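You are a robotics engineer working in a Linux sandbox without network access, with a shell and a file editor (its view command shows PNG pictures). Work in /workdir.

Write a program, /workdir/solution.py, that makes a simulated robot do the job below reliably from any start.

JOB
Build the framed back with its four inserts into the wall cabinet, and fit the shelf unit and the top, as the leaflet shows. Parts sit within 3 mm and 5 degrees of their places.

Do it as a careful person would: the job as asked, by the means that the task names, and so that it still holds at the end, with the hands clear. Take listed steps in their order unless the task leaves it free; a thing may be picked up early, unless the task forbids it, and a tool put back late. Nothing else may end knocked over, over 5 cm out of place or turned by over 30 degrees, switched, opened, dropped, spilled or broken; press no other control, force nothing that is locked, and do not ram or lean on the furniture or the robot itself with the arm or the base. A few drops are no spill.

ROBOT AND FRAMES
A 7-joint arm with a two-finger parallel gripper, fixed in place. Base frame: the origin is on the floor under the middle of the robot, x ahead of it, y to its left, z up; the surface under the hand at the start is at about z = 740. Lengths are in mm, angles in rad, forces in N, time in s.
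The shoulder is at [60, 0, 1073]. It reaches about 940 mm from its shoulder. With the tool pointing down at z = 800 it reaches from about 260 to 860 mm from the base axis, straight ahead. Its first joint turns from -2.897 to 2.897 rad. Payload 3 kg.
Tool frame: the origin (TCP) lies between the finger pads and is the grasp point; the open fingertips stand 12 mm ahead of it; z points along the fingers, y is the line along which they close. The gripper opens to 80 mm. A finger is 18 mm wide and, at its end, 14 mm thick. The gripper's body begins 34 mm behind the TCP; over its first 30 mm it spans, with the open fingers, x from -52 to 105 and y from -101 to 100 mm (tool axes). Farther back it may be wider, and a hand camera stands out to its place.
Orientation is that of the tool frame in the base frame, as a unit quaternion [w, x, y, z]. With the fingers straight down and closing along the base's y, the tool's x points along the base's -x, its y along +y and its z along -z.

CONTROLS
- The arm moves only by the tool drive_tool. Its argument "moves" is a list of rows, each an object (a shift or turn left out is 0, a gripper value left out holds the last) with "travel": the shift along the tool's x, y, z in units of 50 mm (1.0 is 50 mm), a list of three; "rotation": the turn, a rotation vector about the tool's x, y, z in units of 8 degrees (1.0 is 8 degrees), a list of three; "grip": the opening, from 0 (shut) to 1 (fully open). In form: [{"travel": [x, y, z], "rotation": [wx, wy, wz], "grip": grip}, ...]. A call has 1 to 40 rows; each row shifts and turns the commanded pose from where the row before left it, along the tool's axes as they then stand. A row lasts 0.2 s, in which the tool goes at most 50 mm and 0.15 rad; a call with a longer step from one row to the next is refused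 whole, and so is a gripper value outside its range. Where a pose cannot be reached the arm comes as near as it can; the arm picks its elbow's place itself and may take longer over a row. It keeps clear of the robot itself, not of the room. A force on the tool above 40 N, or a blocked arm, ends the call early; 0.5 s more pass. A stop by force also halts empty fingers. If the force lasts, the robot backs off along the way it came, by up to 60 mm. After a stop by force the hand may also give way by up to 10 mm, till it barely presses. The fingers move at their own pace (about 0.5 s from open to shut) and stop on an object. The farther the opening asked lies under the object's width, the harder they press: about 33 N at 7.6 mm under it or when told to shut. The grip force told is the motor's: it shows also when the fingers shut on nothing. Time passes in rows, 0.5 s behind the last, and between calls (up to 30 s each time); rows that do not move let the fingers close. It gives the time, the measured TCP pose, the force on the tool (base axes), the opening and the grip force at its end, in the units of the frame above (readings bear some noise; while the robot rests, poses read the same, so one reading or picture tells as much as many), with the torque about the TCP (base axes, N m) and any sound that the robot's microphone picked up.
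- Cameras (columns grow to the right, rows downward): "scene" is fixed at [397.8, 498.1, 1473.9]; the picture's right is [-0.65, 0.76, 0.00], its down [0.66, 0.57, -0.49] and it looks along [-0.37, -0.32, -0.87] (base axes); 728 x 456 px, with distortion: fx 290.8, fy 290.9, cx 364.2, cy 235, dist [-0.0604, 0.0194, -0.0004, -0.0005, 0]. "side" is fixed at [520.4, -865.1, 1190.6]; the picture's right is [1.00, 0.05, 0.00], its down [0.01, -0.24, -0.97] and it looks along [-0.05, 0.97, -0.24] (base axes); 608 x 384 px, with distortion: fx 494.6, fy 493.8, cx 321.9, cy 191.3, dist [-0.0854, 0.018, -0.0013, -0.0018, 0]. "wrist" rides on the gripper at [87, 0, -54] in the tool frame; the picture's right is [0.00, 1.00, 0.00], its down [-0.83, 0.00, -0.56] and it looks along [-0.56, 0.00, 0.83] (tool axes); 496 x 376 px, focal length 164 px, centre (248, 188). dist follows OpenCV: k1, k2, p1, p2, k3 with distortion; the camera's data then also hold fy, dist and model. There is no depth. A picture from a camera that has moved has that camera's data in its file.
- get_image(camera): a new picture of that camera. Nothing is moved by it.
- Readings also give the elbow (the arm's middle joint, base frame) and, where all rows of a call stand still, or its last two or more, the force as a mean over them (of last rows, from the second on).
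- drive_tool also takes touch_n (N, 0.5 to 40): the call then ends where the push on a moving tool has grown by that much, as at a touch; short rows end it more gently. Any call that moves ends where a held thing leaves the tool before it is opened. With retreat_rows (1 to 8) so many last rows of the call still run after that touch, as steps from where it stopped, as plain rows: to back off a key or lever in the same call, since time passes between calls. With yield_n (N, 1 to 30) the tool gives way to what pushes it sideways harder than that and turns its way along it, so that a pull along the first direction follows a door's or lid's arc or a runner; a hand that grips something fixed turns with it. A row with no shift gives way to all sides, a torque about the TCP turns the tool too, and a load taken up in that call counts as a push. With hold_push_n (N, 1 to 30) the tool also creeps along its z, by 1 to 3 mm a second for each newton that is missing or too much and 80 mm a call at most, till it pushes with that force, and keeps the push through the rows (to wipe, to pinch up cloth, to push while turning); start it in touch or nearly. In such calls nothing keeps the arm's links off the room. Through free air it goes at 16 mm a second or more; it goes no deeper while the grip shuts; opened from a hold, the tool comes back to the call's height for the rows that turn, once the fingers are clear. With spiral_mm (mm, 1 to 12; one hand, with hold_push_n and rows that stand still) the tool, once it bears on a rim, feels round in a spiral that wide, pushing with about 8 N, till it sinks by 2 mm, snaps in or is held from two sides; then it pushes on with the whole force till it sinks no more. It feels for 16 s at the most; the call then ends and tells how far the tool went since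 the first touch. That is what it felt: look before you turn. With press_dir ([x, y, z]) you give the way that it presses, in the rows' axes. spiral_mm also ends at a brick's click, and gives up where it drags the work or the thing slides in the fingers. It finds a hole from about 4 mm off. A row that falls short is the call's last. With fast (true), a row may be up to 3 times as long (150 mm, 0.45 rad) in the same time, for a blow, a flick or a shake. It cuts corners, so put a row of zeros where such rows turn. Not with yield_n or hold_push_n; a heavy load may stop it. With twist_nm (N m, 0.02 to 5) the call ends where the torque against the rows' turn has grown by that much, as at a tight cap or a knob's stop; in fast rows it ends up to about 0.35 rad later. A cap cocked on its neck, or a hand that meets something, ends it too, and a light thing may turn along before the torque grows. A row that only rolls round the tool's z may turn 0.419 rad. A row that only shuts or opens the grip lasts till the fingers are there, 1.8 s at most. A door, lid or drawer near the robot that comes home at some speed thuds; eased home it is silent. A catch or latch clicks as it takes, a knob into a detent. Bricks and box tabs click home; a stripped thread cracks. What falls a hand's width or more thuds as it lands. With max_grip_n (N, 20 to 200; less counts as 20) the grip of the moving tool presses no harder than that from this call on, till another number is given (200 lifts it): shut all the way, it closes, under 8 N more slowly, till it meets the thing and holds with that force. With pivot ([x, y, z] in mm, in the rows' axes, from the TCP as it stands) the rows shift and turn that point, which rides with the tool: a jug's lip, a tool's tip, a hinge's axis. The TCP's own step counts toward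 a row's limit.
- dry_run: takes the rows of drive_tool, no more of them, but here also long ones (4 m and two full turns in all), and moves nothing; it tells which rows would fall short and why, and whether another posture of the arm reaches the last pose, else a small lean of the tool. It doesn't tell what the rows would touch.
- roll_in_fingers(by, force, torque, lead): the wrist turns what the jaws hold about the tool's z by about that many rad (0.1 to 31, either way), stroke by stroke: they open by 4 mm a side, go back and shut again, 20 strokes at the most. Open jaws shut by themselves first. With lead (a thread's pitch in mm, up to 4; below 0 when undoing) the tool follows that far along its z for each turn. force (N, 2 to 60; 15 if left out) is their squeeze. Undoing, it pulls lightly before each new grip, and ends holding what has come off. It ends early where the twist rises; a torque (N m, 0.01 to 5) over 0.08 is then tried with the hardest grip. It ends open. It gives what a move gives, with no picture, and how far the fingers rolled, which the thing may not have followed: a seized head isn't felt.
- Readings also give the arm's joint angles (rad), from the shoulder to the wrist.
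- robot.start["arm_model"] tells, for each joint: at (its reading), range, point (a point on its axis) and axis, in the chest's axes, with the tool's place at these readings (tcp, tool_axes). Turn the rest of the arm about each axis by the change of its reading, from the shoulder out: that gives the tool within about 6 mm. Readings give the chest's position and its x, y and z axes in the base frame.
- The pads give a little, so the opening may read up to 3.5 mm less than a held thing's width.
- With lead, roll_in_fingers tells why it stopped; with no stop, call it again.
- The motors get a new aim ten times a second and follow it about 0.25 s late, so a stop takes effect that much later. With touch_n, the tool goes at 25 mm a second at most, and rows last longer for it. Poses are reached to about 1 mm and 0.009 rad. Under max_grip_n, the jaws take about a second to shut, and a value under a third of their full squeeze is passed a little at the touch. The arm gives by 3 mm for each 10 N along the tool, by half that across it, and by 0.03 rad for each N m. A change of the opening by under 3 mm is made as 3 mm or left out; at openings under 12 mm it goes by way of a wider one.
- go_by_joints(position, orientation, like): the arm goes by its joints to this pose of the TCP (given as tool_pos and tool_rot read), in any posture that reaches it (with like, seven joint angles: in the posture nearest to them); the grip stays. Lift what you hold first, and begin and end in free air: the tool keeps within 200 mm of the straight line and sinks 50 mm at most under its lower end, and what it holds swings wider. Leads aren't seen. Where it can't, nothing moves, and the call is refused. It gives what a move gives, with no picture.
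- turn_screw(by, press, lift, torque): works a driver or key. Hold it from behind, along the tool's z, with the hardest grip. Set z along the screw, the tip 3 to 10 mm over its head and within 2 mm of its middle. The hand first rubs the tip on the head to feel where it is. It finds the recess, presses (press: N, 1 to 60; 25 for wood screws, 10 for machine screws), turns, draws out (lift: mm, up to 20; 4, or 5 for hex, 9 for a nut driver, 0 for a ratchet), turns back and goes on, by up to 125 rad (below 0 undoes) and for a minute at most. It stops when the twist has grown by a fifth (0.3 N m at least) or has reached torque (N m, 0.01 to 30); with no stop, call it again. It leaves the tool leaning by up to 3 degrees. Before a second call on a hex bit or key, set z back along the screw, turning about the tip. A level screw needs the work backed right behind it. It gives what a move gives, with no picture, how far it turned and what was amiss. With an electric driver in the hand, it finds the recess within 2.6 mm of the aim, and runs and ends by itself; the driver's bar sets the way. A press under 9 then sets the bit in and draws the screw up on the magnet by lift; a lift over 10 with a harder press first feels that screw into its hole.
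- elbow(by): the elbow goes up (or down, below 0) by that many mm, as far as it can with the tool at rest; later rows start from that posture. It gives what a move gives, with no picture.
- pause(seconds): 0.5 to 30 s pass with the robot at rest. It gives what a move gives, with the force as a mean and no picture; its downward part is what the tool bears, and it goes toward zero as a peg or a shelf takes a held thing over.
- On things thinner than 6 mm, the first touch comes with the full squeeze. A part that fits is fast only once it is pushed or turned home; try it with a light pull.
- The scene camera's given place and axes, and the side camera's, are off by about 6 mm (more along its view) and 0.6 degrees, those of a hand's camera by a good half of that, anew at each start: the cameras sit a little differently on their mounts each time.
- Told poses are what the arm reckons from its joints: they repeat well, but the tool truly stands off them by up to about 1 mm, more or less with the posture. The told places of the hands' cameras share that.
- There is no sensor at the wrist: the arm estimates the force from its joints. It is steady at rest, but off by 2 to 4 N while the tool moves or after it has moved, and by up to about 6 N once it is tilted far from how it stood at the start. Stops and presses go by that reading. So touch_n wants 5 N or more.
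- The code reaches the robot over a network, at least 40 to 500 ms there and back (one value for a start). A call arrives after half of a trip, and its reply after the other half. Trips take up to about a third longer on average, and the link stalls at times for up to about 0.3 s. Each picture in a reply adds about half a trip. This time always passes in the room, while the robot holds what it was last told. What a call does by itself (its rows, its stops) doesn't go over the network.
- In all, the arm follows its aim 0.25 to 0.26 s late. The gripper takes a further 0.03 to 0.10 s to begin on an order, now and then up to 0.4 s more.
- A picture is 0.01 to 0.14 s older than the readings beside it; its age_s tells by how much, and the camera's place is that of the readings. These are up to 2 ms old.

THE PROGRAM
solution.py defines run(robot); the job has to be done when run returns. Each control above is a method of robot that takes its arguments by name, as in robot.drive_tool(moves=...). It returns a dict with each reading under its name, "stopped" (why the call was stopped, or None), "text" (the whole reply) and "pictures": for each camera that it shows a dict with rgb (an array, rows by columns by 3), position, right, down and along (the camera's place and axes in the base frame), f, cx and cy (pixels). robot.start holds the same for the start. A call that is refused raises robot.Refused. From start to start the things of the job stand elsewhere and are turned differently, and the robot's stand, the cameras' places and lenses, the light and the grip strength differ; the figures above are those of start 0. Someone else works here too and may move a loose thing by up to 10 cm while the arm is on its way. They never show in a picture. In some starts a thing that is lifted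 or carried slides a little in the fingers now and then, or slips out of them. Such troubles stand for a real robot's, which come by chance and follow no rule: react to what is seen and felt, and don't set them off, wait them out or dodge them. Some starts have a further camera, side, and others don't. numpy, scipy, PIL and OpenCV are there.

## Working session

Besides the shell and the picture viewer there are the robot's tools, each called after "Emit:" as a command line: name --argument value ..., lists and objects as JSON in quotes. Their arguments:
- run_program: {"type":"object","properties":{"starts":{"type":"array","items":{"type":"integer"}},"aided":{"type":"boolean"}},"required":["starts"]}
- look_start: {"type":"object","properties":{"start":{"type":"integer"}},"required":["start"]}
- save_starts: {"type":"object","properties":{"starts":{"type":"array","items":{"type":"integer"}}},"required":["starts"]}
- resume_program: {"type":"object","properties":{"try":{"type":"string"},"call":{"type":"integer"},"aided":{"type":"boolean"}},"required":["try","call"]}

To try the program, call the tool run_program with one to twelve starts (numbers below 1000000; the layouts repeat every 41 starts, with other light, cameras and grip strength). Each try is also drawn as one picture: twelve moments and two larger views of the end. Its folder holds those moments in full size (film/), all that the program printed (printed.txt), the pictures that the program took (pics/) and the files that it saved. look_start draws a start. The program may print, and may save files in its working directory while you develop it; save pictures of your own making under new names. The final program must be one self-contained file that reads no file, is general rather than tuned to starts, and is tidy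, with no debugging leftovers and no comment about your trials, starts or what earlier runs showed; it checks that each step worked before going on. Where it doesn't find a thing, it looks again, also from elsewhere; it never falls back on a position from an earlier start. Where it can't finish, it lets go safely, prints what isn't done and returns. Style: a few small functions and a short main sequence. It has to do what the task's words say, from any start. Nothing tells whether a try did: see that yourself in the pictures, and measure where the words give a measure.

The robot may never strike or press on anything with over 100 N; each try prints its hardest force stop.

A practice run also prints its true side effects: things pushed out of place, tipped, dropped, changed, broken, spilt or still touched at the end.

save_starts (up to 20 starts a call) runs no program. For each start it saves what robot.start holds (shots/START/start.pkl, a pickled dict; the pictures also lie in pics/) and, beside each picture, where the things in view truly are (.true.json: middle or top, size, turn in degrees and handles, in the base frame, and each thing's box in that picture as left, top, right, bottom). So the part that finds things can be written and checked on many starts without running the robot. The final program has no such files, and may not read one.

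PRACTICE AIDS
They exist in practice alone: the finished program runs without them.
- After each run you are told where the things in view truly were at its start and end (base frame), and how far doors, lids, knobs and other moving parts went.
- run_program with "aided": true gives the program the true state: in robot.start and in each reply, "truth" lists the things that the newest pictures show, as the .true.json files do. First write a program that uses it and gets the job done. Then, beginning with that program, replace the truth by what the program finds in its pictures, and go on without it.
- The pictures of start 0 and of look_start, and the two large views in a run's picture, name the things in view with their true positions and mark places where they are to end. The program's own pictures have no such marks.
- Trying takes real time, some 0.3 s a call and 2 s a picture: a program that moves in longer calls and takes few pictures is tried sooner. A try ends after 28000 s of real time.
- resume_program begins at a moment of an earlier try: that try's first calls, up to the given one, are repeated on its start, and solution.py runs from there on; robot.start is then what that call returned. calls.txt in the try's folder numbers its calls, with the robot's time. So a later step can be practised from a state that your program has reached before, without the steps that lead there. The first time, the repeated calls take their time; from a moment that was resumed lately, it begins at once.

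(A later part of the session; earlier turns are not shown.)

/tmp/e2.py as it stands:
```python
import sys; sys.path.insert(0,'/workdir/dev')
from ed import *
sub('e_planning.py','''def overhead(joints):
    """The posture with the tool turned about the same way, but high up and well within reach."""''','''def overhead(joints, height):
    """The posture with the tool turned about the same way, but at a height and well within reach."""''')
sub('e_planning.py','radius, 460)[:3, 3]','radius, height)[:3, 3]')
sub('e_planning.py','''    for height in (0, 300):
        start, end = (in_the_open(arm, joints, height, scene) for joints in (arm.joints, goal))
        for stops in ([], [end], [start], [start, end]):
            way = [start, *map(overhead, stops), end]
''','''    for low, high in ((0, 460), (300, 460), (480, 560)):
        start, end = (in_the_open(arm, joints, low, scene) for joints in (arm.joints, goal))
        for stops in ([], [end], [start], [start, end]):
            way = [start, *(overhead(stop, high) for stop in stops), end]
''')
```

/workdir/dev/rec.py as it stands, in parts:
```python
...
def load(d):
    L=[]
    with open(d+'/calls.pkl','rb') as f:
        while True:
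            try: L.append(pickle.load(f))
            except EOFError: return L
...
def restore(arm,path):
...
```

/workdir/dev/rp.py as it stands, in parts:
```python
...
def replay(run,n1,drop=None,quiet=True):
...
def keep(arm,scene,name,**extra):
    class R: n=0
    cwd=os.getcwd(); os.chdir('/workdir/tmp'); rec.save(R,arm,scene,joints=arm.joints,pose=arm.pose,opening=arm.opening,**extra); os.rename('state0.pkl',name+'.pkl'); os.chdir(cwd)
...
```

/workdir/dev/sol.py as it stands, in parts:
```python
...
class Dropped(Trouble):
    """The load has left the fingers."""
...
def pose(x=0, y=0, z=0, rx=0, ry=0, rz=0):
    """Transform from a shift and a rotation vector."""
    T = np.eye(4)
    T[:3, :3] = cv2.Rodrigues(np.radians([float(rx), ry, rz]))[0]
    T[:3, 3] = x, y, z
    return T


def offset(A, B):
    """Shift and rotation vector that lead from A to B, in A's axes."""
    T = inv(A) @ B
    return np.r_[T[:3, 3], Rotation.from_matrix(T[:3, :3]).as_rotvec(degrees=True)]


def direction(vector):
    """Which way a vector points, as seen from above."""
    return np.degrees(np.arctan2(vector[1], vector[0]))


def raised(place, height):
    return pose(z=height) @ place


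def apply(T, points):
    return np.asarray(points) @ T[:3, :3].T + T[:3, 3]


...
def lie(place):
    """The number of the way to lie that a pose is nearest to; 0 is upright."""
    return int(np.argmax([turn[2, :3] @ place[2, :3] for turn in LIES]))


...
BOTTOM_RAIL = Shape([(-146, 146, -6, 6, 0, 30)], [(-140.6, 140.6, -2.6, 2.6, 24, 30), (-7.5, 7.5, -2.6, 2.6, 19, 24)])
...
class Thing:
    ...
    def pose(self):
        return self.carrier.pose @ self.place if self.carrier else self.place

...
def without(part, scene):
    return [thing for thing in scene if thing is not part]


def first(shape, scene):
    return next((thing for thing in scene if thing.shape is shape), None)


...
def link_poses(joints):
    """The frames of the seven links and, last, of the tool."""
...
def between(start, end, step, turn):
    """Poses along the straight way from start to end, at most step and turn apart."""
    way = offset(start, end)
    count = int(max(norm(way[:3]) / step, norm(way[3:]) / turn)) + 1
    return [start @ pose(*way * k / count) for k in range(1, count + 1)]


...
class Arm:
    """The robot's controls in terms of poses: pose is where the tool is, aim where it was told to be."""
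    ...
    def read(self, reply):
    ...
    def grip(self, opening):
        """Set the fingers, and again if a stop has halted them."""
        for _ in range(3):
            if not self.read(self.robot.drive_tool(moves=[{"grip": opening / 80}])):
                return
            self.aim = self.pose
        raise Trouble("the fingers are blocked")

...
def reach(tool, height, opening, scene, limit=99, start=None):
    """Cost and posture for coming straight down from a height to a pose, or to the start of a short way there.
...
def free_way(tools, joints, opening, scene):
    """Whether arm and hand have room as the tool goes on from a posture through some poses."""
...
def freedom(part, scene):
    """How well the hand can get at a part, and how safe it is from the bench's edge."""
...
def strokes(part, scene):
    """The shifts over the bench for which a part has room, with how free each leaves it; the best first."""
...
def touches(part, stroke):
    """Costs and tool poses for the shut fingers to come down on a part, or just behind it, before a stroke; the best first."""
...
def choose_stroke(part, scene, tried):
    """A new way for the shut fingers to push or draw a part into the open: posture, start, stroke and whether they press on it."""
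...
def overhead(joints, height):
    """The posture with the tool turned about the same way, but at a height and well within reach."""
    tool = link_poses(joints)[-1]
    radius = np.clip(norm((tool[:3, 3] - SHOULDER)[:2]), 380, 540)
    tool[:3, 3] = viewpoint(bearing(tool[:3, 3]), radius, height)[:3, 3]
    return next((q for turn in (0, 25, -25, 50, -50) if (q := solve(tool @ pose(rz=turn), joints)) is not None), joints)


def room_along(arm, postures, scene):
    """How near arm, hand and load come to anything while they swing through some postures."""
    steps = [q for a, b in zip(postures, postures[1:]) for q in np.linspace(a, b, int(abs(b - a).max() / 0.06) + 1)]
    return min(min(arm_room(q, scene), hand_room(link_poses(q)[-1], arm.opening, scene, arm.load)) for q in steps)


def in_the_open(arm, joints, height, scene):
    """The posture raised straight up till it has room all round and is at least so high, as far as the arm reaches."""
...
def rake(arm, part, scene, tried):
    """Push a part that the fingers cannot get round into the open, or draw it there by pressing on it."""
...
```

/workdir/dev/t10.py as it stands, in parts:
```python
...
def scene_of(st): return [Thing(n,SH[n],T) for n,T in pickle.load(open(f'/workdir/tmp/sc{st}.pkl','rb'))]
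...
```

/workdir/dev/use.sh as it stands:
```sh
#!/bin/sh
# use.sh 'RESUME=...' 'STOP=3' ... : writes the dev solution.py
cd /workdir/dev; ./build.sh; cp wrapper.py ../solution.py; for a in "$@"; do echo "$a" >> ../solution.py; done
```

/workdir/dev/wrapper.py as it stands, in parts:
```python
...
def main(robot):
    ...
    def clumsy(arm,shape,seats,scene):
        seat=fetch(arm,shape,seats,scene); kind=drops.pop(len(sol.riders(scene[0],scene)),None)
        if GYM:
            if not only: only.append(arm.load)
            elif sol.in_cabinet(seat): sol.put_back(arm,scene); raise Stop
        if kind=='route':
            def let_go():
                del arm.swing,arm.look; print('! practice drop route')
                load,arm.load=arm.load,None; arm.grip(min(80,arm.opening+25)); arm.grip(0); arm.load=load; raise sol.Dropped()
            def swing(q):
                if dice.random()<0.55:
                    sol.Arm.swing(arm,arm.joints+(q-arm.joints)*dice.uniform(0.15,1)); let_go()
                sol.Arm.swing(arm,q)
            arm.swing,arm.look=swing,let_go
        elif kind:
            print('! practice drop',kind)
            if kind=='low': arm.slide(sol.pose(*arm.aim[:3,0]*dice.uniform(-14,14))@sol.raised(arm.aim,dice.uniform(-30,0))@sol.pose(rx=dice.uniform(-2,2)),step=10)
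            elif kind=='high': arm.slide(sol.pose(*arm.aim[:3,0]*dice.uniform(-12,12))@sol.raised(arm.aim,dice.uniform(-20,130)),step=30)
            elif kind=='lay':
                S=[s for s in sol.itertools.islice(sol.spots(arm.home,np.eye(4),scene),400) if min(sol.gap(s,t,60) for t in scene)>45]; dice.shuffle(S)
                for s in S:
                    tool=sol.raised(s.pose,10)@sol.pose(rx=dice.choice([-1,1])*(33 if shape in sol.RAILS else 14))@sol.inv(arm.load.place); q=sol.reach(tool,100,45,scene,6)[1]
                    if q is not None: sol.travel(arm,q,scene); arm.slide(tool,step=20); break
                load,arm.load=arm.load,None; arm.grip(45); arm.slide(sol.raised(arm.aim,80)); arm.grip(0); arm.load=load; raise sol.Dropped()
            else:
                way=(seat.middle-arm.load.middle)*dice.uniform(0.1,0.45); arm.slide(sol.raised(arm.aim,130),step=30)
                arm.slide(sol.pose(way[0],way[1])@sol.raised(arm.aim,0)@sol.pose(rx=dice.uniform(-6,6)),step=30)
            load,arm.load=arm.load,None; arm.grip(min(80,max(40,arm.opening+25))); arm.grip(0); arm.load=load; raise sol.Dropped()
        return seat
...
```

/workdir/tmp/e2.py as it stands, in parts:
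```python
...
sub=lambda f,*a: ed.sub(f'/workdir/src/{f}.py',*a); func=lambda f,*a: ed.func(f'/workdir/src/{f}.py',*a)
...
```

```bash
cd /workdir/dev && cat > t150.py <<'E'
import rec, sol, numpy as np, pickle, time
from sol import *
L=rec.load('../runs/054_start541')
class R: start=L[-3][2]; Refused=Exception
arm=Arm(R); scene,_=rec.restore(arm,'../runs/054_start541/state177.pkl')
part=first(BOTTOM_RAIL,scene)
print(offset(scene[0].pose,part.pose), part.middle, lie(part.pose), arm.joints)
t=time.time(); plan=choose_stroke(part,without(part,scene),[]); print(time.time()-t)
joints,start,stroke,pr=plan
print(joints,start,stroke)
for low, high in ((0, 0), (180, 0), (240, 0), (300, 0), (360, 0), (420, 0), (0, 460), (300, 460), (480, 560)):
    s, e = (in_the_open(arm, j, low, scene) for j in (arm.joints, joints))
    print(low,high,link_poses(e)[-1][:3,3],e, [round(room_along(arm,[s,*(overhead(x,high) for x in st),e],scene)) for st in ([], [e], [s], [s, e])[:4 if high else 1]])
print(freedom(part,without(part,scene)))
for g,s in strokes(part,without(part,scene))[:30]: print(round(g), inv(scene[0].pose)[:3,:3]@s)
E
python t150.py
```

```text
[ -2.26 -99.4    6.13 -87.13  -0.5    0.63] [321.41 238.67 745.97] 5 [ 0.74 -0.5  -0.    2.6  -0.    1.05 -1.22]
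3.5416018962860107
[ 1.14  0.27 -0.9   2.9  -0.48 -0.26 -0.  ] [[ -0.68  -0.67   0.31 424.53]
 [ -0.7    0.71  -0.   108.29]
 [ -0.22  -0.22  -0.95 757.9 ]
 [  0.     0.     0.     1.  ]] [-25.34  25.57   0.  ]
0 0 [424.48 108.29 877.89] [ 2.74  0.13 -2.5   2.95 -0.42 -0.01 -0.11] [-25]
180 0 [424.48 108.29 877.89] [ 2.74  0.13 -2.5   2.95 -0.42 -0.01 -0.11] [-25]
240 0 [424.48 108.29 877.89] [ 2.74  0.13 -2.5   2.95 -0.42 -0.01 -0.11] [-25]
300 0 [424.48 108.29 877.89] [ 2.74  0.13 -2.5   2.95 -0.42 -0.01 -0.11] [-25]
360 0 [424.48 108.29 877.89] [ 2.74  0.13 -2.5   2.95 -0.42 -0.01 -0.11] [-25]
420 0 [424.48 108.29 877.89] [ 2.74  0.13 -2.5   2.95 -0.42 -0.01 -0.11] [-25]
0 460 [424.48 108.29 877.89] [ 2.74  0.13 -2.5   2.95 -0.42 -0.01 -0.11] [-25, -25, -25, -25]
300 460 [424.48 108.29 877.89] [ 2.74  0.13 -2.5   2.95 -0.42 -0.01 -0.11] [-25, -25, -25, -25]
480 560 [424.48 108.29 877.89] [ 2.74  0.13 -2.5   2.95 -0.42 -0.01 -0.11] [-25, -25, -24, -24]
-134.91789449248557
-64 [-36.    -0.46   0.03]
-66 [-30.95 -18.4   -0.01]
-67 [-34.65  -9.76   0.01]
-69 [34.89 -8.87 -0.04]
-69 [-69.3  -19.52   0.02]
-70 [-25.13 -25.78  -0.02]
-71 [ 25.78 -25.13  -0.06]
-71 [ 31.4  -17.6   -0.05]
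-73 [-71.99  -0.92   0.05]
-76 [-17.6  -31.4   -0.04]
-76 [ 18.4  -30.95  -0.06]
-76 [-119.99   -1.53    0.09]
-79 [-179.99   -2.29    0.13]
-80 [ -8.87 -34.89  -0.05]
-80 [  9.76 -34.65  -0.06]
-81 [  0.46 -36.    -0.06]
-84 [-115.51  -32.53    0.04]
-85 [-61.89 -36.79  -0.01]
-90 [ 69.78 -17.75  -0.08]
-91 [ 62.81 -35.2   -0.1 ]
-95 [116.3  -29.58  -0.13]
-140 [36.    0.46 -0.03]
```

```bash
cd /workdir/dev && cat top.py | head -30; cat > t151.py <<'E'
from rp import *
arm,scene=replay('054_start541',140)
keep(arm,scene,'s541')
part=first(BOTTOM_RAIL,scene); sc=without(part,scene)
print(offset(scene[0].pose,part.pose), part.middle, lie(part.pose), gap(part,scene[0]))
print(freedom(part,sc))
C=inv(scene[0].pose)
for g,s in strokes(part,sc)[:30]:
    ok=None
    for cost,start,pressing in touches(part,s):
        joints = reach(start, 60, 0, sc if pressing else sc + [part], 16)[1]
        if joints is not None and free_way(between(start, pose(*s) @ start, 15, 6), joints, 0, sc):
            ok=(cost,pressing,(C@start)[:3,3]); break
    print(round(g), C[:3,:3]@s, ok)
E
time python t151.py
```

```text
from t14 import *
def plan_view(scene,hands=(),s=0.5):
    im=np.full((int(1250*s),int(1100*s),3),40,'u1')
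    px=lambda P:np.c_[(P[:,0]+100)*s,(1000-P[:,1])*s].round().astype('i4')
    B=[(apply(t.pose,list(itertools.product(*b))),t) for t in scene for b in t.shape.hull]
    for C,t in sorted(B,key=lambda c:c[0][:,2].max()):
        h=C[:,2].max()-BENCH; cv2.fillConvexPoly(im,cv2.convexHull(px(C)),(int(90+min(h,200)*.8),int(160-min(h,200)*.5),70))
    for T,op in hands:
        for b in hand(op).hull: cv2.polylines(im,[cv2.convexHull(px(apply(T,list(itertools.product(*b)))))],True,(120,200,255))
    cv2.circle(im,tuple(px(SHOULDER[None])[0]),int(796*s),(255,255,255)); cv2.circle(im,tuple(px(SHOULDER[None])[0]),5,(255,255,255))
    return im
if __name__=='__main__':
    S=list(map(int,sys.argv[1:])); sheet([plan_view(scene_of(s),s=.42) for s in S],S,4)
== state 0
[  -1.99 -100.85    6.18  -87.16   -0.09    0.19] [320.65 237.37 746.02] 5 10.126691845381444
-133.54057214000954
-62 [-36.    -0.11   0.03] (10.266666666666667, False, array([ 163.23, -103.87,   18.73]))
-62 [-34.8    9.21   0.04] (0.0, False, array([ 118.  , -117.64,   15.64]))
-64 [-34.74  -9.43   0.01] (20.0, True, array([ -2.03, -85.9 ,  25.65]))
-64 [-31.12 -18.1   -0.  ] (20.0, True, array([ -2.03, -85.9 ,  25.65]))
-68 [-69.49 -18.86   0.02] (20.0, True, array([ -2.03, -85.9 ,  25.65]))
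-69 [34.8  -9.21 -0.04] (20.0, True, array([ -2.03, -85.9 ,  25.65]))
-71 [-25.37 -25.54  -0.02] (20.0, True, array([ -2.03, -85.9 ,  25.65]))
-71 [-72.    -0.23   0.05] (10.266666666666667, False, array([ 163.23, -103.87,   18.73]))
-72 [ 25.54 -25.37  -0.06] (20.0, True, array([ -2.03, -85.9 ,  25.65]))
-72 [ 31.23 -17.9   -0.05] (20.0, True, array([ -2.03, -85.9 ,  25.65]))
-77 [-17.9  -31.23  -0.03] (20.0, True, array([ -2.03, -85.9 ,  25.65]))
-78 [ 18.1  -31.12  -0.06] (20.0, True, array([ -2.03, -85.9 ,  25.65]))
-78 [-120.     -0.38    0.09] (10.266666666666667, False, array([ 163.23, -103.87,   18.73]))
-80 [-180.     -0.57    0.13] (10.266666666666667, False, array([ 163.23, -103.87,   18.73]))
-81 [ -9.21 -34.8   -0.05] (20.0, True, array([ -2.03, -85.9 ,  25.65]))
-81 [  9.43 -34.74  -0.06] (20.0, True, array([ -2.03, -85.9 ,  25.65]))
-85 [-115.81  -31.43    0.04] (20.0, True, array([ -2.03, -85.9 ,  25.65]))
-86 [-62.24 -36.2   -0.01] (20.0, True, array([ -2.03, -85.9 ,  25.65]))
-89 [ 69.61 -18.41  -0.08] (20.0, True, array([ -2.03, -85.9 ,  25.65]))
-95 [116.01 -30.69  -0.13] (20.0, True, array([ -2.03, -85.9 ,  25.65]))
-138 [34.74  9.43 -0.01] (0.0, False, array([-121.86, -118.4 ,   15.87]))
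-138 [36.    0.11 -0.03] (6.6, False, array([-168.02,  -90.56,   18.42]))
real	0m38.993s
user	0m38.763s
sys	0m0.571s
```

```bash
cd /workdir && cat src/a_geometry.py
```

```text
"""Assemble the wall cabinet: framed back with four inserts, shelf unit and top.

Every part is found and measured in the wrist camera's pictures by fitting the edges of a box model.
Lengths are in mm, angles in degrees (joints in rad).
"""
import collections
import contextlib
import functools
import itertools

import cv2
import numpy as np
from numpy.linalg import inv, norm
from scipy.optimize import least_squares
from scipy.spatial import cKDTree
from scipy.spatial.transform import Rotation

BENCH = 740.0


class Trouble(Exception):
    """A step did not work."""


class Unreachable(Trouble):
    """The arm cannot get to a place."""


class Dropped(Trouble):
    """The load has left the fingers."""


# ---------------------------------------------------------------- geometry

def pose(x=0, y=0, z=0, rx=0, ry=0, rz=0):
    """Transform from a shift and a rotation vector."""
    T = np.eye(4)
    T[:3, :3] = cv2.Rodrigues(np.radians([float(rx), ry, rz]))[0]
    T[:3, 3] = x, y, z
    return T


def offset(A, B):
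    """Shift and rotation vector that lead from A to B, in A's axes."""
    T = inv(A) @ B
    return np.r_[T[:3, 3], Rotation.from_matrix(T[:3, :3]).as_rotvec(degrees=True)]


def direction(vector):
    """Which way a vector points, as seen from above."""
    return np.degrees(np.arctan2(vector[1], vector[0]))


def raised(place, height):
    return pose(z=height) @ place


def apply(T, points):
    return np.asarray(points) @ T[:3, :3].T + T[:3, 3]


LIES = pose(), pose(rx=180), pose(ry=90), pose(ry=-90), pose(rx=90), pose(rx=-90)     # upright, overturned, on end, flat


def lie(place):
    """The number of the way to lie that a pose is nearest to; 0 is upright."""
    return int(np.argmax([turn[2, :3] @ place[2, :3] for turn in LIES]))


def resting(shape, turn):
    """The pose of a shape that is turned so and rests on the level z = 0, with its middle over the origin."""
    return pose(*-apply(turn, shape.middle)[:2], -apply(turn, shape.points)[:, 2].min()) @ turn


def distance(points, boxes):
    """Distance of each point from the nearest box, negative inside."""
    out = np.maximum(boxes[:, :, 0] - points[..., None, :], points[..., None, :] - boxes[:, :, 1])
    return (norm(np.maximum(out, 0), axis=-1) + np.minimum(out.max(-1), 0)).min(-1)


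def carve(box, hole):
    """The boxes that remain of a box when a hole is cut out."""
    if (np.minimum(box[:, 1], hole[:, 1]) <= np.maximum(box[:, 0], hole[:, 0])).any():
        return [box]
    pieces, rest = [], box.copy()
    for axis, end in itertools.product((2, 1, 0), (0, 1)):
        if rest[axis, 0] < hole[axis, end] < rest[axis, 1]:
            pieces.append(rest.copy())
            pieces[-1][axis, 1 - end] = rest[axis, end] = hole[axis, end]
    return pieces


class Shape:
    """Boxes (x0, x1, y0, y1, z0, z1) less holes, with sample points on the outer edges; plain boxes only take up room."""

    def __init__(self, add, cut=(), plain=(), step=2.0):
        self.hull = self.boxes = np.sort(np.reshape(add, (-1, 3, 2)).astype(float))
        for hole in np.sort(np.reshape(cut, (-1, 3, 2))):
            self.boxes = np.array([piece for box in self.boxes for piece in carve(box, hole)])
        self.low, self.high = self.hull[:, :, 0].min(0), self.hull[:, :, 1].max(0)
        self.middle, self.radius = (self.low + self.high) / 2, norm(self.high - self.low) / 2
        self.long, found = np.argmax(self.high - self.low), []
        for axis in range(3):
            ticks = [np.unique(self.boxes[:, k]) for k in range(3)]
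            ticks[axis] = np.concatenate([np.linspace(a, b, 2 * int(np.ceil((b - a) / step)) + 1)[1::2]
                                          for a, b in zip(ticks[axis], ticks[axis][1:])])
            order = np.roll(range(3), 2 - axis)
            lines = np.stack(np.meshgrid(*ticks, indexing="ij"), -1).transpose(*order, 3).reshape(-1, len(ticks[axis]), 3)
            quadrants = np.insert([[1, 1], [1, -1], [-1, 1], [-1, -1]], axis, 0, axis=1)
            for line in lines:
                solid = distance(line[:, None] + 0.01 * quadrants, self.boxes) < 0
                on = solid.sum(1) == 1
                found.append(np.c_[line, -(solid @ quadrants), [[axis, len(found)]] * len(line)][on])
        found = np.concatenate(found)
        self.points, self.outward = found[:, :3], found[:, 3:6]
        self.axis, self.edge = found[:, 6:].astype(int).T
        self.boxes = np.r_[self.boxes, np.sort(np.reshape(plain, (-1, 3, 2)))]
        self.bounds = self.boxes[:, :, 0].min(0), self.boxes[:, :, 1].max(0)


def mirrored(*boxes):
    return [b for x0, x1, *rest in boxes for b in ((x0, x1, *rest), (-x1, -x0, *rest))]


CARCASS = Shape([(-160, 160, -60, 60, 0, 14)] + mirrored((140, 154, -52.6, 54, 14, 205)),
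                [(-146.6, 146.6, -52.6, -39.4, 7, 205), (-5.8, 5.8, -34.7, 47, 10, 14), (128.2, 140, -34.7, 47, 10, 14)],
                mirrored((144, 150, -21, -15, 205, 213), (144, 150, 29, 35, 205, 213)))
BOTTOM_RAIL = Shape([(-146, 146, -6, 6, 0, 30)], [(-140.6, 140.6, -2.6, 2.6, 24, 30), (-7.5, 7.5, -2.6, 2.6, 19, 24)])
TOP_RAIL = Shape([(-146, 146, -6, 6, 0, 30)], [(-140.6, 140.6, -2.6, 2.6, 0, 6)])
MID_RAIL = Shape([(-117.5, 117.5, -6, 6, 0, 28), (-123.5, 123.5, -2, 2, 6, 22)],
                 [(-117.5, 117.5, -2.6, 2.6, 0, 6), (-117.5, 117.5, -2.6, 2.6, 22, 28), (-7.5, 7.5, -2.6, 2.6, 17, 22)])
STILE = Shape([(-14, 14, -6, 6, 11, 155), (-6, 8, -2, 2, 0, 166)], [(-14, -7, -2.6, 2.6, 11, 155)])
MUNTIN = Shape([(-13, 13, -6, 6, 11, 69), (-7, 7, -2, 2, 0, 80)], mirrored((7, 13, -2.6, 2.6, 11, 69)))
INSERT = Shape([(-57.5, 57.5, -2, 2, 0, 69)])
SHELF = Shape([(-72, -62, -40, 40, 0, 96), (62, 72, -40, 40, 0, 72), (-62, 62, -40, 40, 66, 72), (-62, 62, -40, 40, 33, 39)])
TOP = Shape([(-160, 160, -60, 60, 0, 12), (-110, 110, -52, -40, 12, 38)])
POST_RACK = Shape([(-22, 22, -97, 97, 0, 16)],
                  [(x - 7.6, x + 7.6, y - 2.6, y + 2.6, 5, 16) for x, y in ((0, -81), (0, -27), (-1, 27), (1, 81))])
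INSERT_RACK = Shape([(-66.7, 66.7, -86.2, 86.2, 0, 15)], [(-58.1, 58.1, y - 2.6, y + 2.6, 3, 15) for y in (-75, -25, 25, 75)])
SCRAP = Shape([(-57.5, 57.5, -34.5, 34.5, 0, 4)])
LEAFLET = Shape([(-211, 211, 0, 3, 0, 300)], plain=[(-205, 205, 3, 150, 5, 100)], step=15)
# As seen from the post rack, which is screwed to the bench: the scrap tray with the chest of drawers, and the bench's dark top.
FURNITURE = Shape([(722, 727, -86, 68, 0, 22), (819, 824, -86, 68, 0, 22), (727, 819, -86, -81, 0, 22), (727, 819, 63, 68, 0, 22),
                   (727, 819, -81, 63, 0, 2), (-570, -88, -900, -194, 0, 144)], step=15)
BENCH_TOP = Shape([(-245, 815, -122, 530, -1, 0)], step=50)
NAMES = {CARCASS: "carcass", BOTTOM_RAIL: "bottom rail", TOP_RAIL: "top rail", MID_RAIL: "middle rail", STILE: "stile",
         MUNTIN: "muntin", INSERT: "insert", SHELF: "shelf unit", TOP: "top", POST_RACK: "post rack",
         INSERT_RACK: "insert rack", SCRAP: "split insert", LEAFLET: "leaflet", FURNITURE: "furniture"}
RAILS = BOTTOM_RAIL, MID_RAIL, TOP_RAIL
POSTS = STILE, MUNTIN
FLAT = *POSTS, INSERT
CHERRY = INSERT, SCRAP                                      # of red wood
SYMMETRIC = *RAILS, MUNTIN, INSERT, INSERT_RACK, SCRAP      # the same when turned round
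REVERSIBLE = *FLAT, MID_RAIL                                # the same when overturned


@functools.cache
def fingers(opening):
    """The two fingers, in the tool frame."""
    return Shape([(-w, w, side * opening / 2, side * (opening / 2 + t), z0, z1) for side in (1, -1)
                  for w, t, z0, z1 in ((9, 15, -6, 12), (10.5, 21, -20, -6), (10.5, 27, -34, -20))], step=50)


@functools.cache
def hand(opening):
    """The fingers with the gripper's body and its camera."""
    body = [(-22, 22, -102, 102, -50, -34), (-32, 32, -102, 102, -100, -50), (-53, -25, -25, 25, -98, -45),
            (70, 112, -16, 16, -82, -42), (30, 80, -6, 6, -105, -60)]
    return Shape([*fingers(opening).hull.reshape(-1, 6), *body], step=6)


class Thing:
    """A shape with a place in the room or, if it has a carrier (a rack, the carcass, the arm), on that."""

    def __init__(self, shape, place=None, carrier=None):
        self.shape, self.place, self.carrier = shape, place, carrier
        self.refound = self.fallen = False

    @property
    def pose(self):
        return self.carrier.pose @ self.place if self.carrier else self.place

    @pose.setter
    def pose(self, value):
        self.place = inv(self.carrier.pose) @ value if self.carrier else value

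    @property
    def middle(self):
        return apply(self.pose, self.shape.middle)

    @property
    def name(self):
        return NAMES.get(self.shape)


def without(part, scene):
    return [thing for thing in scene if thing is not part]


def first(shape, scene):
    return next((thing for thing in scene if thing.shape is shape), None)


def in_cabinet(thing):
    return bool(thing.carrier) and thing.carrier.shape is CARCASS


def riders(carrier, scene):
    return [thing for thing in scene if thing.carrier is carrier]
```

```bash
cd /workdir && grep -E "^(!|STEP|Not)|RETRY|gripped| hold | shift " runs/054_start537/log.txt | cut -c1-170 | head -120
```

```text
STEP 0 bottom rail
   shift bottom rail 20.8 [ -50.    0.  -25.   -0.   -0. -180.] [ 0.  0.  0. 18.  0.  0.] [  0.01 -35.    -1.11   0.02  -0.02  -0.  ] 50
   gripped 11.9 [ 0.39 -0.05 -0.47  0.11 -0.09 -0.25]
! dropped bottom rail at [ 85.84 780.49 800.23] home [ 83.51 781.97 755.56]
! found again bottom rail [ -16.79   40.35    5.23    0.21  116.5  -137.18] [-0.   -0.99  0.17]
! measured bottom rail [ -17.27   40.65    6.29    0.17  123.05 -131.27] [-0.   -1.    0.07]
! rake bottom rail [ 72.93 710.65 769.07] [ 0.04 -0.31 -0.95] [-35.73  -4.38   0.  ] True
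   shift bottom rail 5.8 [124.   -8.4 -15.  -90.   -0.    0. ] [0. 0. 0. 0. 0. 0.] [ 76.34   8.8  111.03  -3.93 -24.99   0.93] 50
   gripped 29.9 [-0.01  0.13  0.24  0.17  0.1  -0.21]
   hold bottom rail 3.0 [  81.    -11.34  -15.     39.46 -102.8  -102.8 ] [0. 0. 0. 0. 0. 0.]
   gripped 29.6 [-0.09 -0.22 -0.1   0.12  0.02 -0.18]
   RETRY
   RETRY
   RETRY
   RETRY
! withdraw
! stood up bottom rail 2
   shift bottom rail 4.2 [ 128.      0.    -15.     39.46 -102.8  -102.8 ] [0.  1.5 0.  0.  0.  0. ] [  0.   -97.01 -62.5   60.    -0.    -0.  ] 0.5
   gripped 29.9 [ 0.28 -0.28 -0.38  0.1   0.01 -0.04]
   shift bottom rail -1.2 [128.   0. -15.  -0. -90.  -0.] [0. 0. 0. 0. 0. 0.] [  1.1  -34.99 -35.    -0.     0.12   0.42] 0.5
! mistaken
   shift bottom rail -1.2 [128.   0. -15.  -0. -90.  -0.] [0. 0. 0. 0. 0. 0.] [  0.91  28.66  36.4  -25.     0.02   0.1 ] 0.5
   gripped 11.9 [ 0.01 -0.05  0.1  -0.09 -0.26 -0.15]
   shift bottom rail -1.2 [128.   0. -15.  -0. -90.  -0.] [0. 0. 0. 0. 0. 0.] [ 0.8   0.   35.    0.   -0.3   0.34] 0.5
   gripped 11.9 [-0.22  0.3   0.23  0.06 -0.2   0.08]
   hold bottom rail 1.6 [128.     0.   -22.   -64.51  -0.   168.04] [0. 0. 0. 0. 0. 0.]
   gripped 11.9 [ 0.17  0.22 -0.2  -0.08  0.06  0.26]
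! stood up bottom rail 0
   shift bottom rail 4.4 [120.   0. -25.   0. -24.   0.] [0. 0. 0. 0. 0. 0.] [ -0. -35.   0.   0.   0. -25.] 0.5
   gripped 11.9 [-0.01  0.22  0.37  0.04  0.01  0.08]
   hold bottom rail 4.8 [-50.   0. -25.   0.   0.   0.] [0. 0. 0. 0. 0. 0.]
   gripped 11.9 [-0.06 -0.13  0.01 -0.12  0.    0.06]
STEP 1 stile
   hold stile 8.9 [  12.    0. -156.    0.    0.    0.] [0. 0. 0. 0. 0. 0.]
   gripped 11.6 [-0.33  0.21  0.03  0.05  0.25 -0.15]
STEP 2 stile
   hold stile 3.1 [  12.    0. -143.    0.  -12.    0.] [0. 0. 0. 0. 0. 0.]
   gripped 11.9 [-0.03  0.33 -0.11 -0.3   0.06 -0.06]
   shift middle rail 3.2 [-110.    0.  -25.    0.   12.    0.] [0. 0. 0. 0. 0. 0.] [ 35.01  -0.    -0.92  -0.    -0.03 -25.  ] 0.5
   gripped 11.6 [-0.36  0.55  0.53  0.18  0.03 -0.08]
   shift top 18.1 [100. -46. -32.   0. -12.   0.] [ 0.  0.  0. 18.  0.  0.] [ -0.04   0.06  -1.42   0.14   0.15 -25.  ] 0.5
   gripped 16.8 [ 0.24  0.38 -1.74 -0.83 -0.16 -0.22]
STEP 3 muntin
   hold muntin 2.5 [  -0.      0.    -60.     18.82    0.   -179.01] [0. 0. 0. 0. 0. 0.]
   gripped 11.9 [ 0.16  0.36  0.43  0.29 -0.01 -0.06]
STEP 4 insert
   hold insert 4.2 [ -15.    0.  -58.   -0.   -0. -180.] [0. 0. 0. 0. 0. 0.]
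   gripped 4.3 [ 0.55 -0.5   0.04  0.1   0.08 -0.01]
   RETRY
STEP 5 insert
   hold insert 0.5 [ 15.   0. -46.   0.   0.   0.] [0. 0. 0. 0. 0. 0.]
   gripped 4.3 [-0.14 -0.55  0.21 -0.16 -0.05  0.04]
STEP 6 middle rail
   hold middle rail 8.1 [-25.   0. -18.   0.  12.   0.] [0. 0. 0. 0. 0. 0.]
   gripped 11.9 [-0.15 -0.37  0.27  0.15 -0.02  0.  ]
STEP 7 shelf unit
   hold shelf unit 12.0 [ 67.   0. -88.  -0.   0. -90.] [ 0.  0.  0. -9.  0.  0.]
   gripped 12.2 [ 0.59 -0.2  -1.12  0.52 -0.03 -0.07]
STEP 8 muntin
   hold muntin 0.0 [  -0.    0.  -54.   -0.   -0. -180.] [0. 0. 0. 0. 0. 0.]
   gripped 11.9 [ 0.04 -0.22 -0.21  0.2  -0.1  -0.13]
STEP 9 insert
   hold insert 0.3 [  -0.    0.  -46.   -0.   -0. -180.] [0. 0. 0. 0. 0. 0.]
   gripped 4.3 [ 0.53  0.44 -0.42  0.09 -0.13 -0.16]
! dropped insert at [ 520.84  298.77 1030.98] home [553.07 239.02 777.88]
! found again insert [205.46 -14.26  40.72  80.52 -12.22 -17.42] [-0.04  0.99  0.15]
! measured insert [205.44 -14.53  40.37  80.75 -12.17 -17.37] [-0.04  0.99  0.15]
! rake insert [393.1  315.55 760.11] [ 0.  0. -1.] [-124.34  130.15    0.  ] False
! found again insert [-136.29   -0.63  -46.38    8.41   -4.9     1.  ] [-0.01  1.    0.01]
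! measured insert [-136.38   -0.69  -46.52    8.98   -4.99    1.67] [-0.  1. -0.]
! rake insert [372.77 359.14 757.86] [ 0.3   0.05 -0.95] [-97.41  70.08   0.  ] False
   hold insert 0.0 [ -0.   0. -46.   0.   0.   0.] [0. 0. 0. 0. 0. 0.]
   gripped 4.3 [ 0.27  0.15 -0.78 -0.12  0.06  0.2 ]
STEP 10 insert
! rake insert [301.41 407.31 755.43] [ 0.  0. -1.] [-27.27  23.5    0.  ] False
! found again insert [-14.47  -1.04  -0.01  -1.44  -0.04  -0.04] [-0.    1.    0.02]
! measured insert [-14.53  -1.     0.03  -0.27  -0.03   0.21] [0. 1. 0.]
   hold insert 4.4 [-49.5   13.74 -34.5   85.58  32.85  32.85] [0. 0. 0. 0. 0. 0.]
   gripped 67.6 [ 0.31 -0.95 -0.39  0.16 -0.09 -0.  ]
! stood up insert 3
   hold insert -1.2 [-39.5   0.   -8.    0.  132.    0. ] [0. 0. 0. 0. 0. 0.]
! found again insert [  -1.4     7.52   69.39 -179.49  -11.57    0.14] [ 0.99  0.13 -0.  ]
! measured insert [  -0.25    6.88    0.62    0.75   -0.5  -172.21] [-0.99  0.14 -0.01]
   hold insert -1.4 [  39.5    -0.     -8.   -164.44   -0.     73.21] [0. 0. 0. 0. 0. 0.]
   gripped 4.3 [-0.01 -0.39  0.58  0.15 -0.   -0.08]
! dropped insert at [597.38 281.27 872.61] home [593.27 279.77 800.43]
! found again insert [ 27.87  73.   108.33  96.32 -86.51  60.42] [ 0.05  1.   -0.03]
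! measured insert [ 28.27  72.96 108.4   96.15 -86.81  60.82] [ 0.06  1.   -0.04]
   hold insert -0.0 [-12.5   13.74 -34.5   85.58  32.85  32.85] [0. 0. 0. 0. 0. 0.]
   gripped 67.6 [-0.52  0.33 -0.19  0.15 -0.17 -0.08]
! dropped insert at [620.89 291.06 884.14] home [660.8  265.22 762.61]
! found again insert [-61.7   -8.73   4.11  -9.29 -48.56   4.4 ] [0.15 0.99 0.04]
! measured insert [-61.04  -7.94   3.76  -8.79 -49.16   5.39] [0.16 0.99 0.03]
   hold insert 3.5 [-12.5   13.74 -34.5   85.58  32.85  32.85] [0. 0. 0. 0. 0. 0.]
   gripped 67.6 [ 0.29 -0.11  0.5   0.05  0.09  0.05]
! stood up insert 3
   hold insert -1.1 [-39.5   0.   -8.    0.  132.    0. ] [0. 0. 0. 0. 0. 0.]
! found again insert [  0.84  -6.93   0.33   0.12  -0.16 172.27] [-0.99 -0.14  0.  ]
! measured insert [ -0.43  -7.02  69.57 179.56 -11.61   0.16] [ 0.99 -0.13  0.  ]
   hold insert -1.3 [-39.5   -0.   -61.    73.21   0.   164.44] [0. 0. 0. 0. 0. 0.]
   gripped 4.3 [-0.08  0.6  -0.54  0.13  0.15  0.1 ]
! examined [  -0.92   -2.02   -0.15    0.04  -13.98 -179.35] [ 1.7   3.01 -0.56]
! stood up insert 0
   hold insert 0.2 [ 15.   0. -46.   0.   0.   0.] [0. 0. 0. 0. 0. 0.]
   gripped 4.3 [ 0.62 -0.26 -0.27  0.38 -0.13  0.14]
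STEP 11 top rail
   hold top rail 4.1 [ -0.   0. -18.   0.   0.   0.] [0. 0. 0. 0. 0. 0.]
   gripped 11.9 [-0.35  0.2  -0.62  0.13  0.08 -0.07]
STEP 12 top
   hold top 9.0 [ 50. -46. -32.   0. -24.   0.] [0. 0. 0. 0. 0. 0.]
   gripped 11.9 [ 0.08 -0.02 -1.   -0.05 -0.12 -0.18]
   RETRY
   RETRY
   RETRY
! end
```

```bash
cd /workdir && for s in 535 542 544; do echo == $s; grep -E "^(!|STEP|Not)|RETRY" runs/054_start$s/log.txt | cut -c1-140 | head -50; done; for s in 536 538 539 540 543 545 546; do echo $s $(grep -c RETRY runs/054_start$s/log.txt); done
```

```text
== 535
STEP 0 bottom rail
! dropped bottom rail at [485.92 351.77 839.64] home [248.14 478.78 755.64]
! found again bottom rail [  1.7  -50.35  21.64   2.35 125.85 126.17] [-0.  1.  0.]
! measured bottom rail [   3.35  -21.19   21.15   -3.04 -126.23  125.84] [-0. -1. -0.]
! stood up bottom rail 3
! stood up bottom rail 0
STEP 1 stile
STEP 2 stile
STEP 3 muntin
STEP 4 insert
STEP 5 insert
STEP 6 middle rail
STEP 7 shelf unit
STEP 8 muntin
STEP 9 insert
STEP 10 insert
   RETRY
   RETRY
   RETRY
   RETRY
! withdraw
   RETRY
STEP 11 top rail
STEP 12 top
! end
== 542
STEP 0 bottom rail
STEP 1 stile
STEP 2 stile
! dropped stile at [118.19 616.56 974.2 ] home [118.77 616.73 827.61]
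! found again stile [180.82  50.95   1.46 -65.17 -82.47  91.76] [-0.16 -0.99  0.  ]
! measured stile [ 27.4  -11.61   1.34 -77.96  53.29 -51.53] [-0.02 -1.   -0.  ]
! stood up stile 0
! dropped stile at [ 269.48  530.24 1068.23] home [118.47 616.49 827.27]
! found again stile [ 133.59 -124.27  110.73   25.25 -101.58  -69.88] [ 0.52  0.86 -0.  ]
! measured stile [ 133.42 -124.36  110.52   24.1  -101.43  -69.21] [ 0.53  0.85 -0.  ]
! rake stile [401.75 576.56 772.27] [-0.31 -0.02 -0.95] [-35.19   7.58   0.  ] False
! found again stile [ 19.92 -16.92 267.98 173.79 -44.3    2.05] [ 0.06 -1.   -0.  ]
! measured stile [ 18.89 -18.5  267.84 172.24 -50.83   2.1 ] [-0.01 -1.    0.  ]
! stood up stile 0
STEP 3 muntin
STEP 4 insert
STEP 5 insert
STEP 6 middle rail
STEP 7 shelf unit
STEP 8 muntin
STEP 9 insert
STEP 10 insert
   RETRY
   RETRY
STEP 11 top rail
STEP 12 top
! end
== 544
STEP 0 bottom rail
STEP 1 stile
STEP 2 stile
STEP 3 muntin
STEP 4 insert
! dropped insert at [623.46 238.38 953.64] home [624.26 238.78 776.55]
! found again insert [  14.18  -18.23   24.27   13.97 -135.2   -97.53] [ 0.08  0.95 -0.3 ]
! measured insert [-4.84 44.65  3.77 71.98 13.77 10.14] [-0.08  0.95  0.29]
STEP 5 insert
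   RETRY
   RETRY
   RETRY
   RETRY
! withdraw
   RETRY
STEP 6 middle rail
STEP 7 shelf unit
STEP 8 muntin
STEP 9 insert
! stood up insert 3
! found again insert [ -0.07  -7.96  67.64  10.21 178.51  -0.01] [-0.99  0.12  0.02]
! measured insert [ -0.    -7.35  -0.25   0.04  -0.03 172.8 ] [-0.99 -0.13  0.  ]
   RETRY
! examined [   7.21    0.64    6.1    10.1     0.43 -179.64] [-2.7   2.03  5.88]
! stood up insert 0
STEP 10 insert
STEP 11 top rail
STEP 12 top
! end
536 1
538 0
539 0
540 2
543 2
545 0
546 2
```

```bash
cd /workdir && (cat tmp/hdr.py; cat <<'E'
sub('e_planning','''            if len(band := points[abs(points[:, 1] - y) < 12]):
''','''            band, beside = (points[abs(points[:, 1] - y) < width] for width in (12, 24))
            if len(band) and band[:, 0].min() < beside[:, 0].min() + 16:        # else they would only glance off
''')
sub('f_handling','''            rake(arm, part, scene, tried)
            continue''','''            with contextlib.suppress(Unreachable):
                rake(arm, part, scene, tried)
            continue''')
E
) > tmp/e2.py; python3 tmp/e2.py
python - <<'E'
p='/workdir/dev/wrapper.py'; s=open(p).read()
s=s.replace('''        elif kind:
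''','''        elif kind=='behind':
            def slide(*targets,**kw):
                if kw.get('step')!=25: return sol.Arm.slide(arm,*targets,**kw)
                del arm.slide; print('! practice drop behind')
                arm.slide(targets[0],sol.raised(targets[1],dice.uniform(0,1)**1.5*(targets[0]-targets[1])[2,3]),**kw)
                load,arm.load=arm.load,None; arm.grip(min(80,arm.opening+6)); arm.slide(sol.raised(arm.aim,25)); arm.grip(0); arm.load=load; raise sol.Dropped()
            arm.slide=slide
        elif kind:
''')
open(p,'w').write(s)
E
dev/use.sh 'STOP=1' 'DROPS=lambda s:{0:"behind"}'; cd dev; python t151.py | head -12
python - <<'E'
from top import *
for s in range(40):
    try:
        sc=scene_of(s); c=sc[0]; b=apply(c.pose,(0,-85,0)); print(s, b[:2].round(), round(norm((b-SHOULDER)[:2])), round(direction(c.pose[:,0])), apply(inv(first(FURNITURE,sc).pose),b)[:2].round(), end=' | ' if s%2==0 else '\n')
    except Exception as e: print(s,e)
E
```

```text
== state 0
[  -1.99 -100.85    6.18  -87.16   -0.09    0.19] [320.65 237.37 746.02] 5 10.126691845381444
-133.54057214000954
-62 [-36.    -0.11   0.03] (10.266666666666667, False, array([ 163.23, -103.87,   18.73]))
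-62 [-34.8    9.21   0.04] (3.0, False, array([ 153.69, -117.77,   15.6 ]))
-64 [-34.74  -9.43   0.01] (20.0, True, array([ -2.03, -85.9 ,  25.65]))
-64 [-31.12 -18.1   -0.  ] (20.0, True, array([ -2.03, -85.9 ,  25.65]))
-68 [-69.49 -18.86   0.02] (20.0, True, array([ -2.03, -85.9 ,  25.65]))
-69 [34.8  -9.21 -0.04] (20.0, True, array([ -2.03, -85.9 ,  25.65]))
-71 [-25.37 -25.54  -0.02] (20.0, True, array([ -2.03, -85.9 ,  25.65]))
-71 [-72.    -0.23   0.05] (10.266666666666667, False, array([ 163.23, -103.87,   18.73]))
-72 [ 25.54 -25.37  -0.06] (20.0, True, array([ -2.03, -85.9 ,  25.65]))
0 [353. 181.] 344 -45 [ 372. -117.] | 1 [277. 247.] 329 -38 [ 373. -123.]
2 [474. 339.] 535 -47 [347. -68.] | 3 [393. 188.] 382 -50 [347. -83.]
4 [325. 427.] 502 -45 [329. -62.] | 5 [394. 469.] 576 136 [349. 117.]
6 [508. 453.] 637 115 [391.  86.] | 7 [410. 347.] 492 -44 [347. -57.]
8 [322. 237.] 354 -46 [363. -97.] | 9 [330. 295.] 399 -39 [377. -53.]
10 [314. 310.] 401 -50 [355. -52.] | 11 [420. 382.] 525 129 [379.  25.]
12 [320. 282.] 383 -40 [379. -68.] | 13 [527. 315.] 563 -46 [352. -48.]
14 [453. 473.] 615 110 [389.  62.] | 15 [381. 243.] 402 -43 [350. -52.]
16 [285. 351.] 417 -44 [355. -43.] | 17 [413. 241.] 428 -30 [374. -81.]
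18 [448. 424.] 574 141 [369.  73.] | 19 [Errno 2] No such file or directory: '/workdir/tmp/scene19.pkl'
20 [451. 293.] 488 -62 [314. -68.] | 21 [432. 377.] 529 -56 [341. -71.]
22 [423.   7.] 363 -94 [344. -71.] | 23 [389. 289.] 438 -42 [372. -64.]
24 [369. 482.] 572 130 [373.  57.] | 25 [356. 208.] 362 -55 [356. -95.]
26 [371. 251.] 400 -54 [ 337. -104.] | 27 [Errno 2] No such file or directory: '/workdir/tmp/scene27.pkl'
28 [Errno 2] No such file or directory: '/workdir/tmp/scene28.pkl'
29 [448. 342.] 518 -41 [376.  15.]
30 [573. 435.] 673 138 [350. 120.] | 31 [328. 330.] 425 -41 [350. -78.]
32 [196. 345.] 371 -48 [347. -61.] | 33 [Errno 2] No such file or directory: '/workdir/tmp/scene33.pkl'
34 [527. 387.] 606 141 [350. 104.] | 35 [488. 261.] 501 -39 [ 363. -115.]
36 [387. 370.] 494 -42 [364. -58.] | 37 [294. 400.] 464 -103 [302. -97.]
38 [376. 235.] 394 -44 [352. -61.] | 39 [408. 273.] 442 -43 [347. -63.]
```

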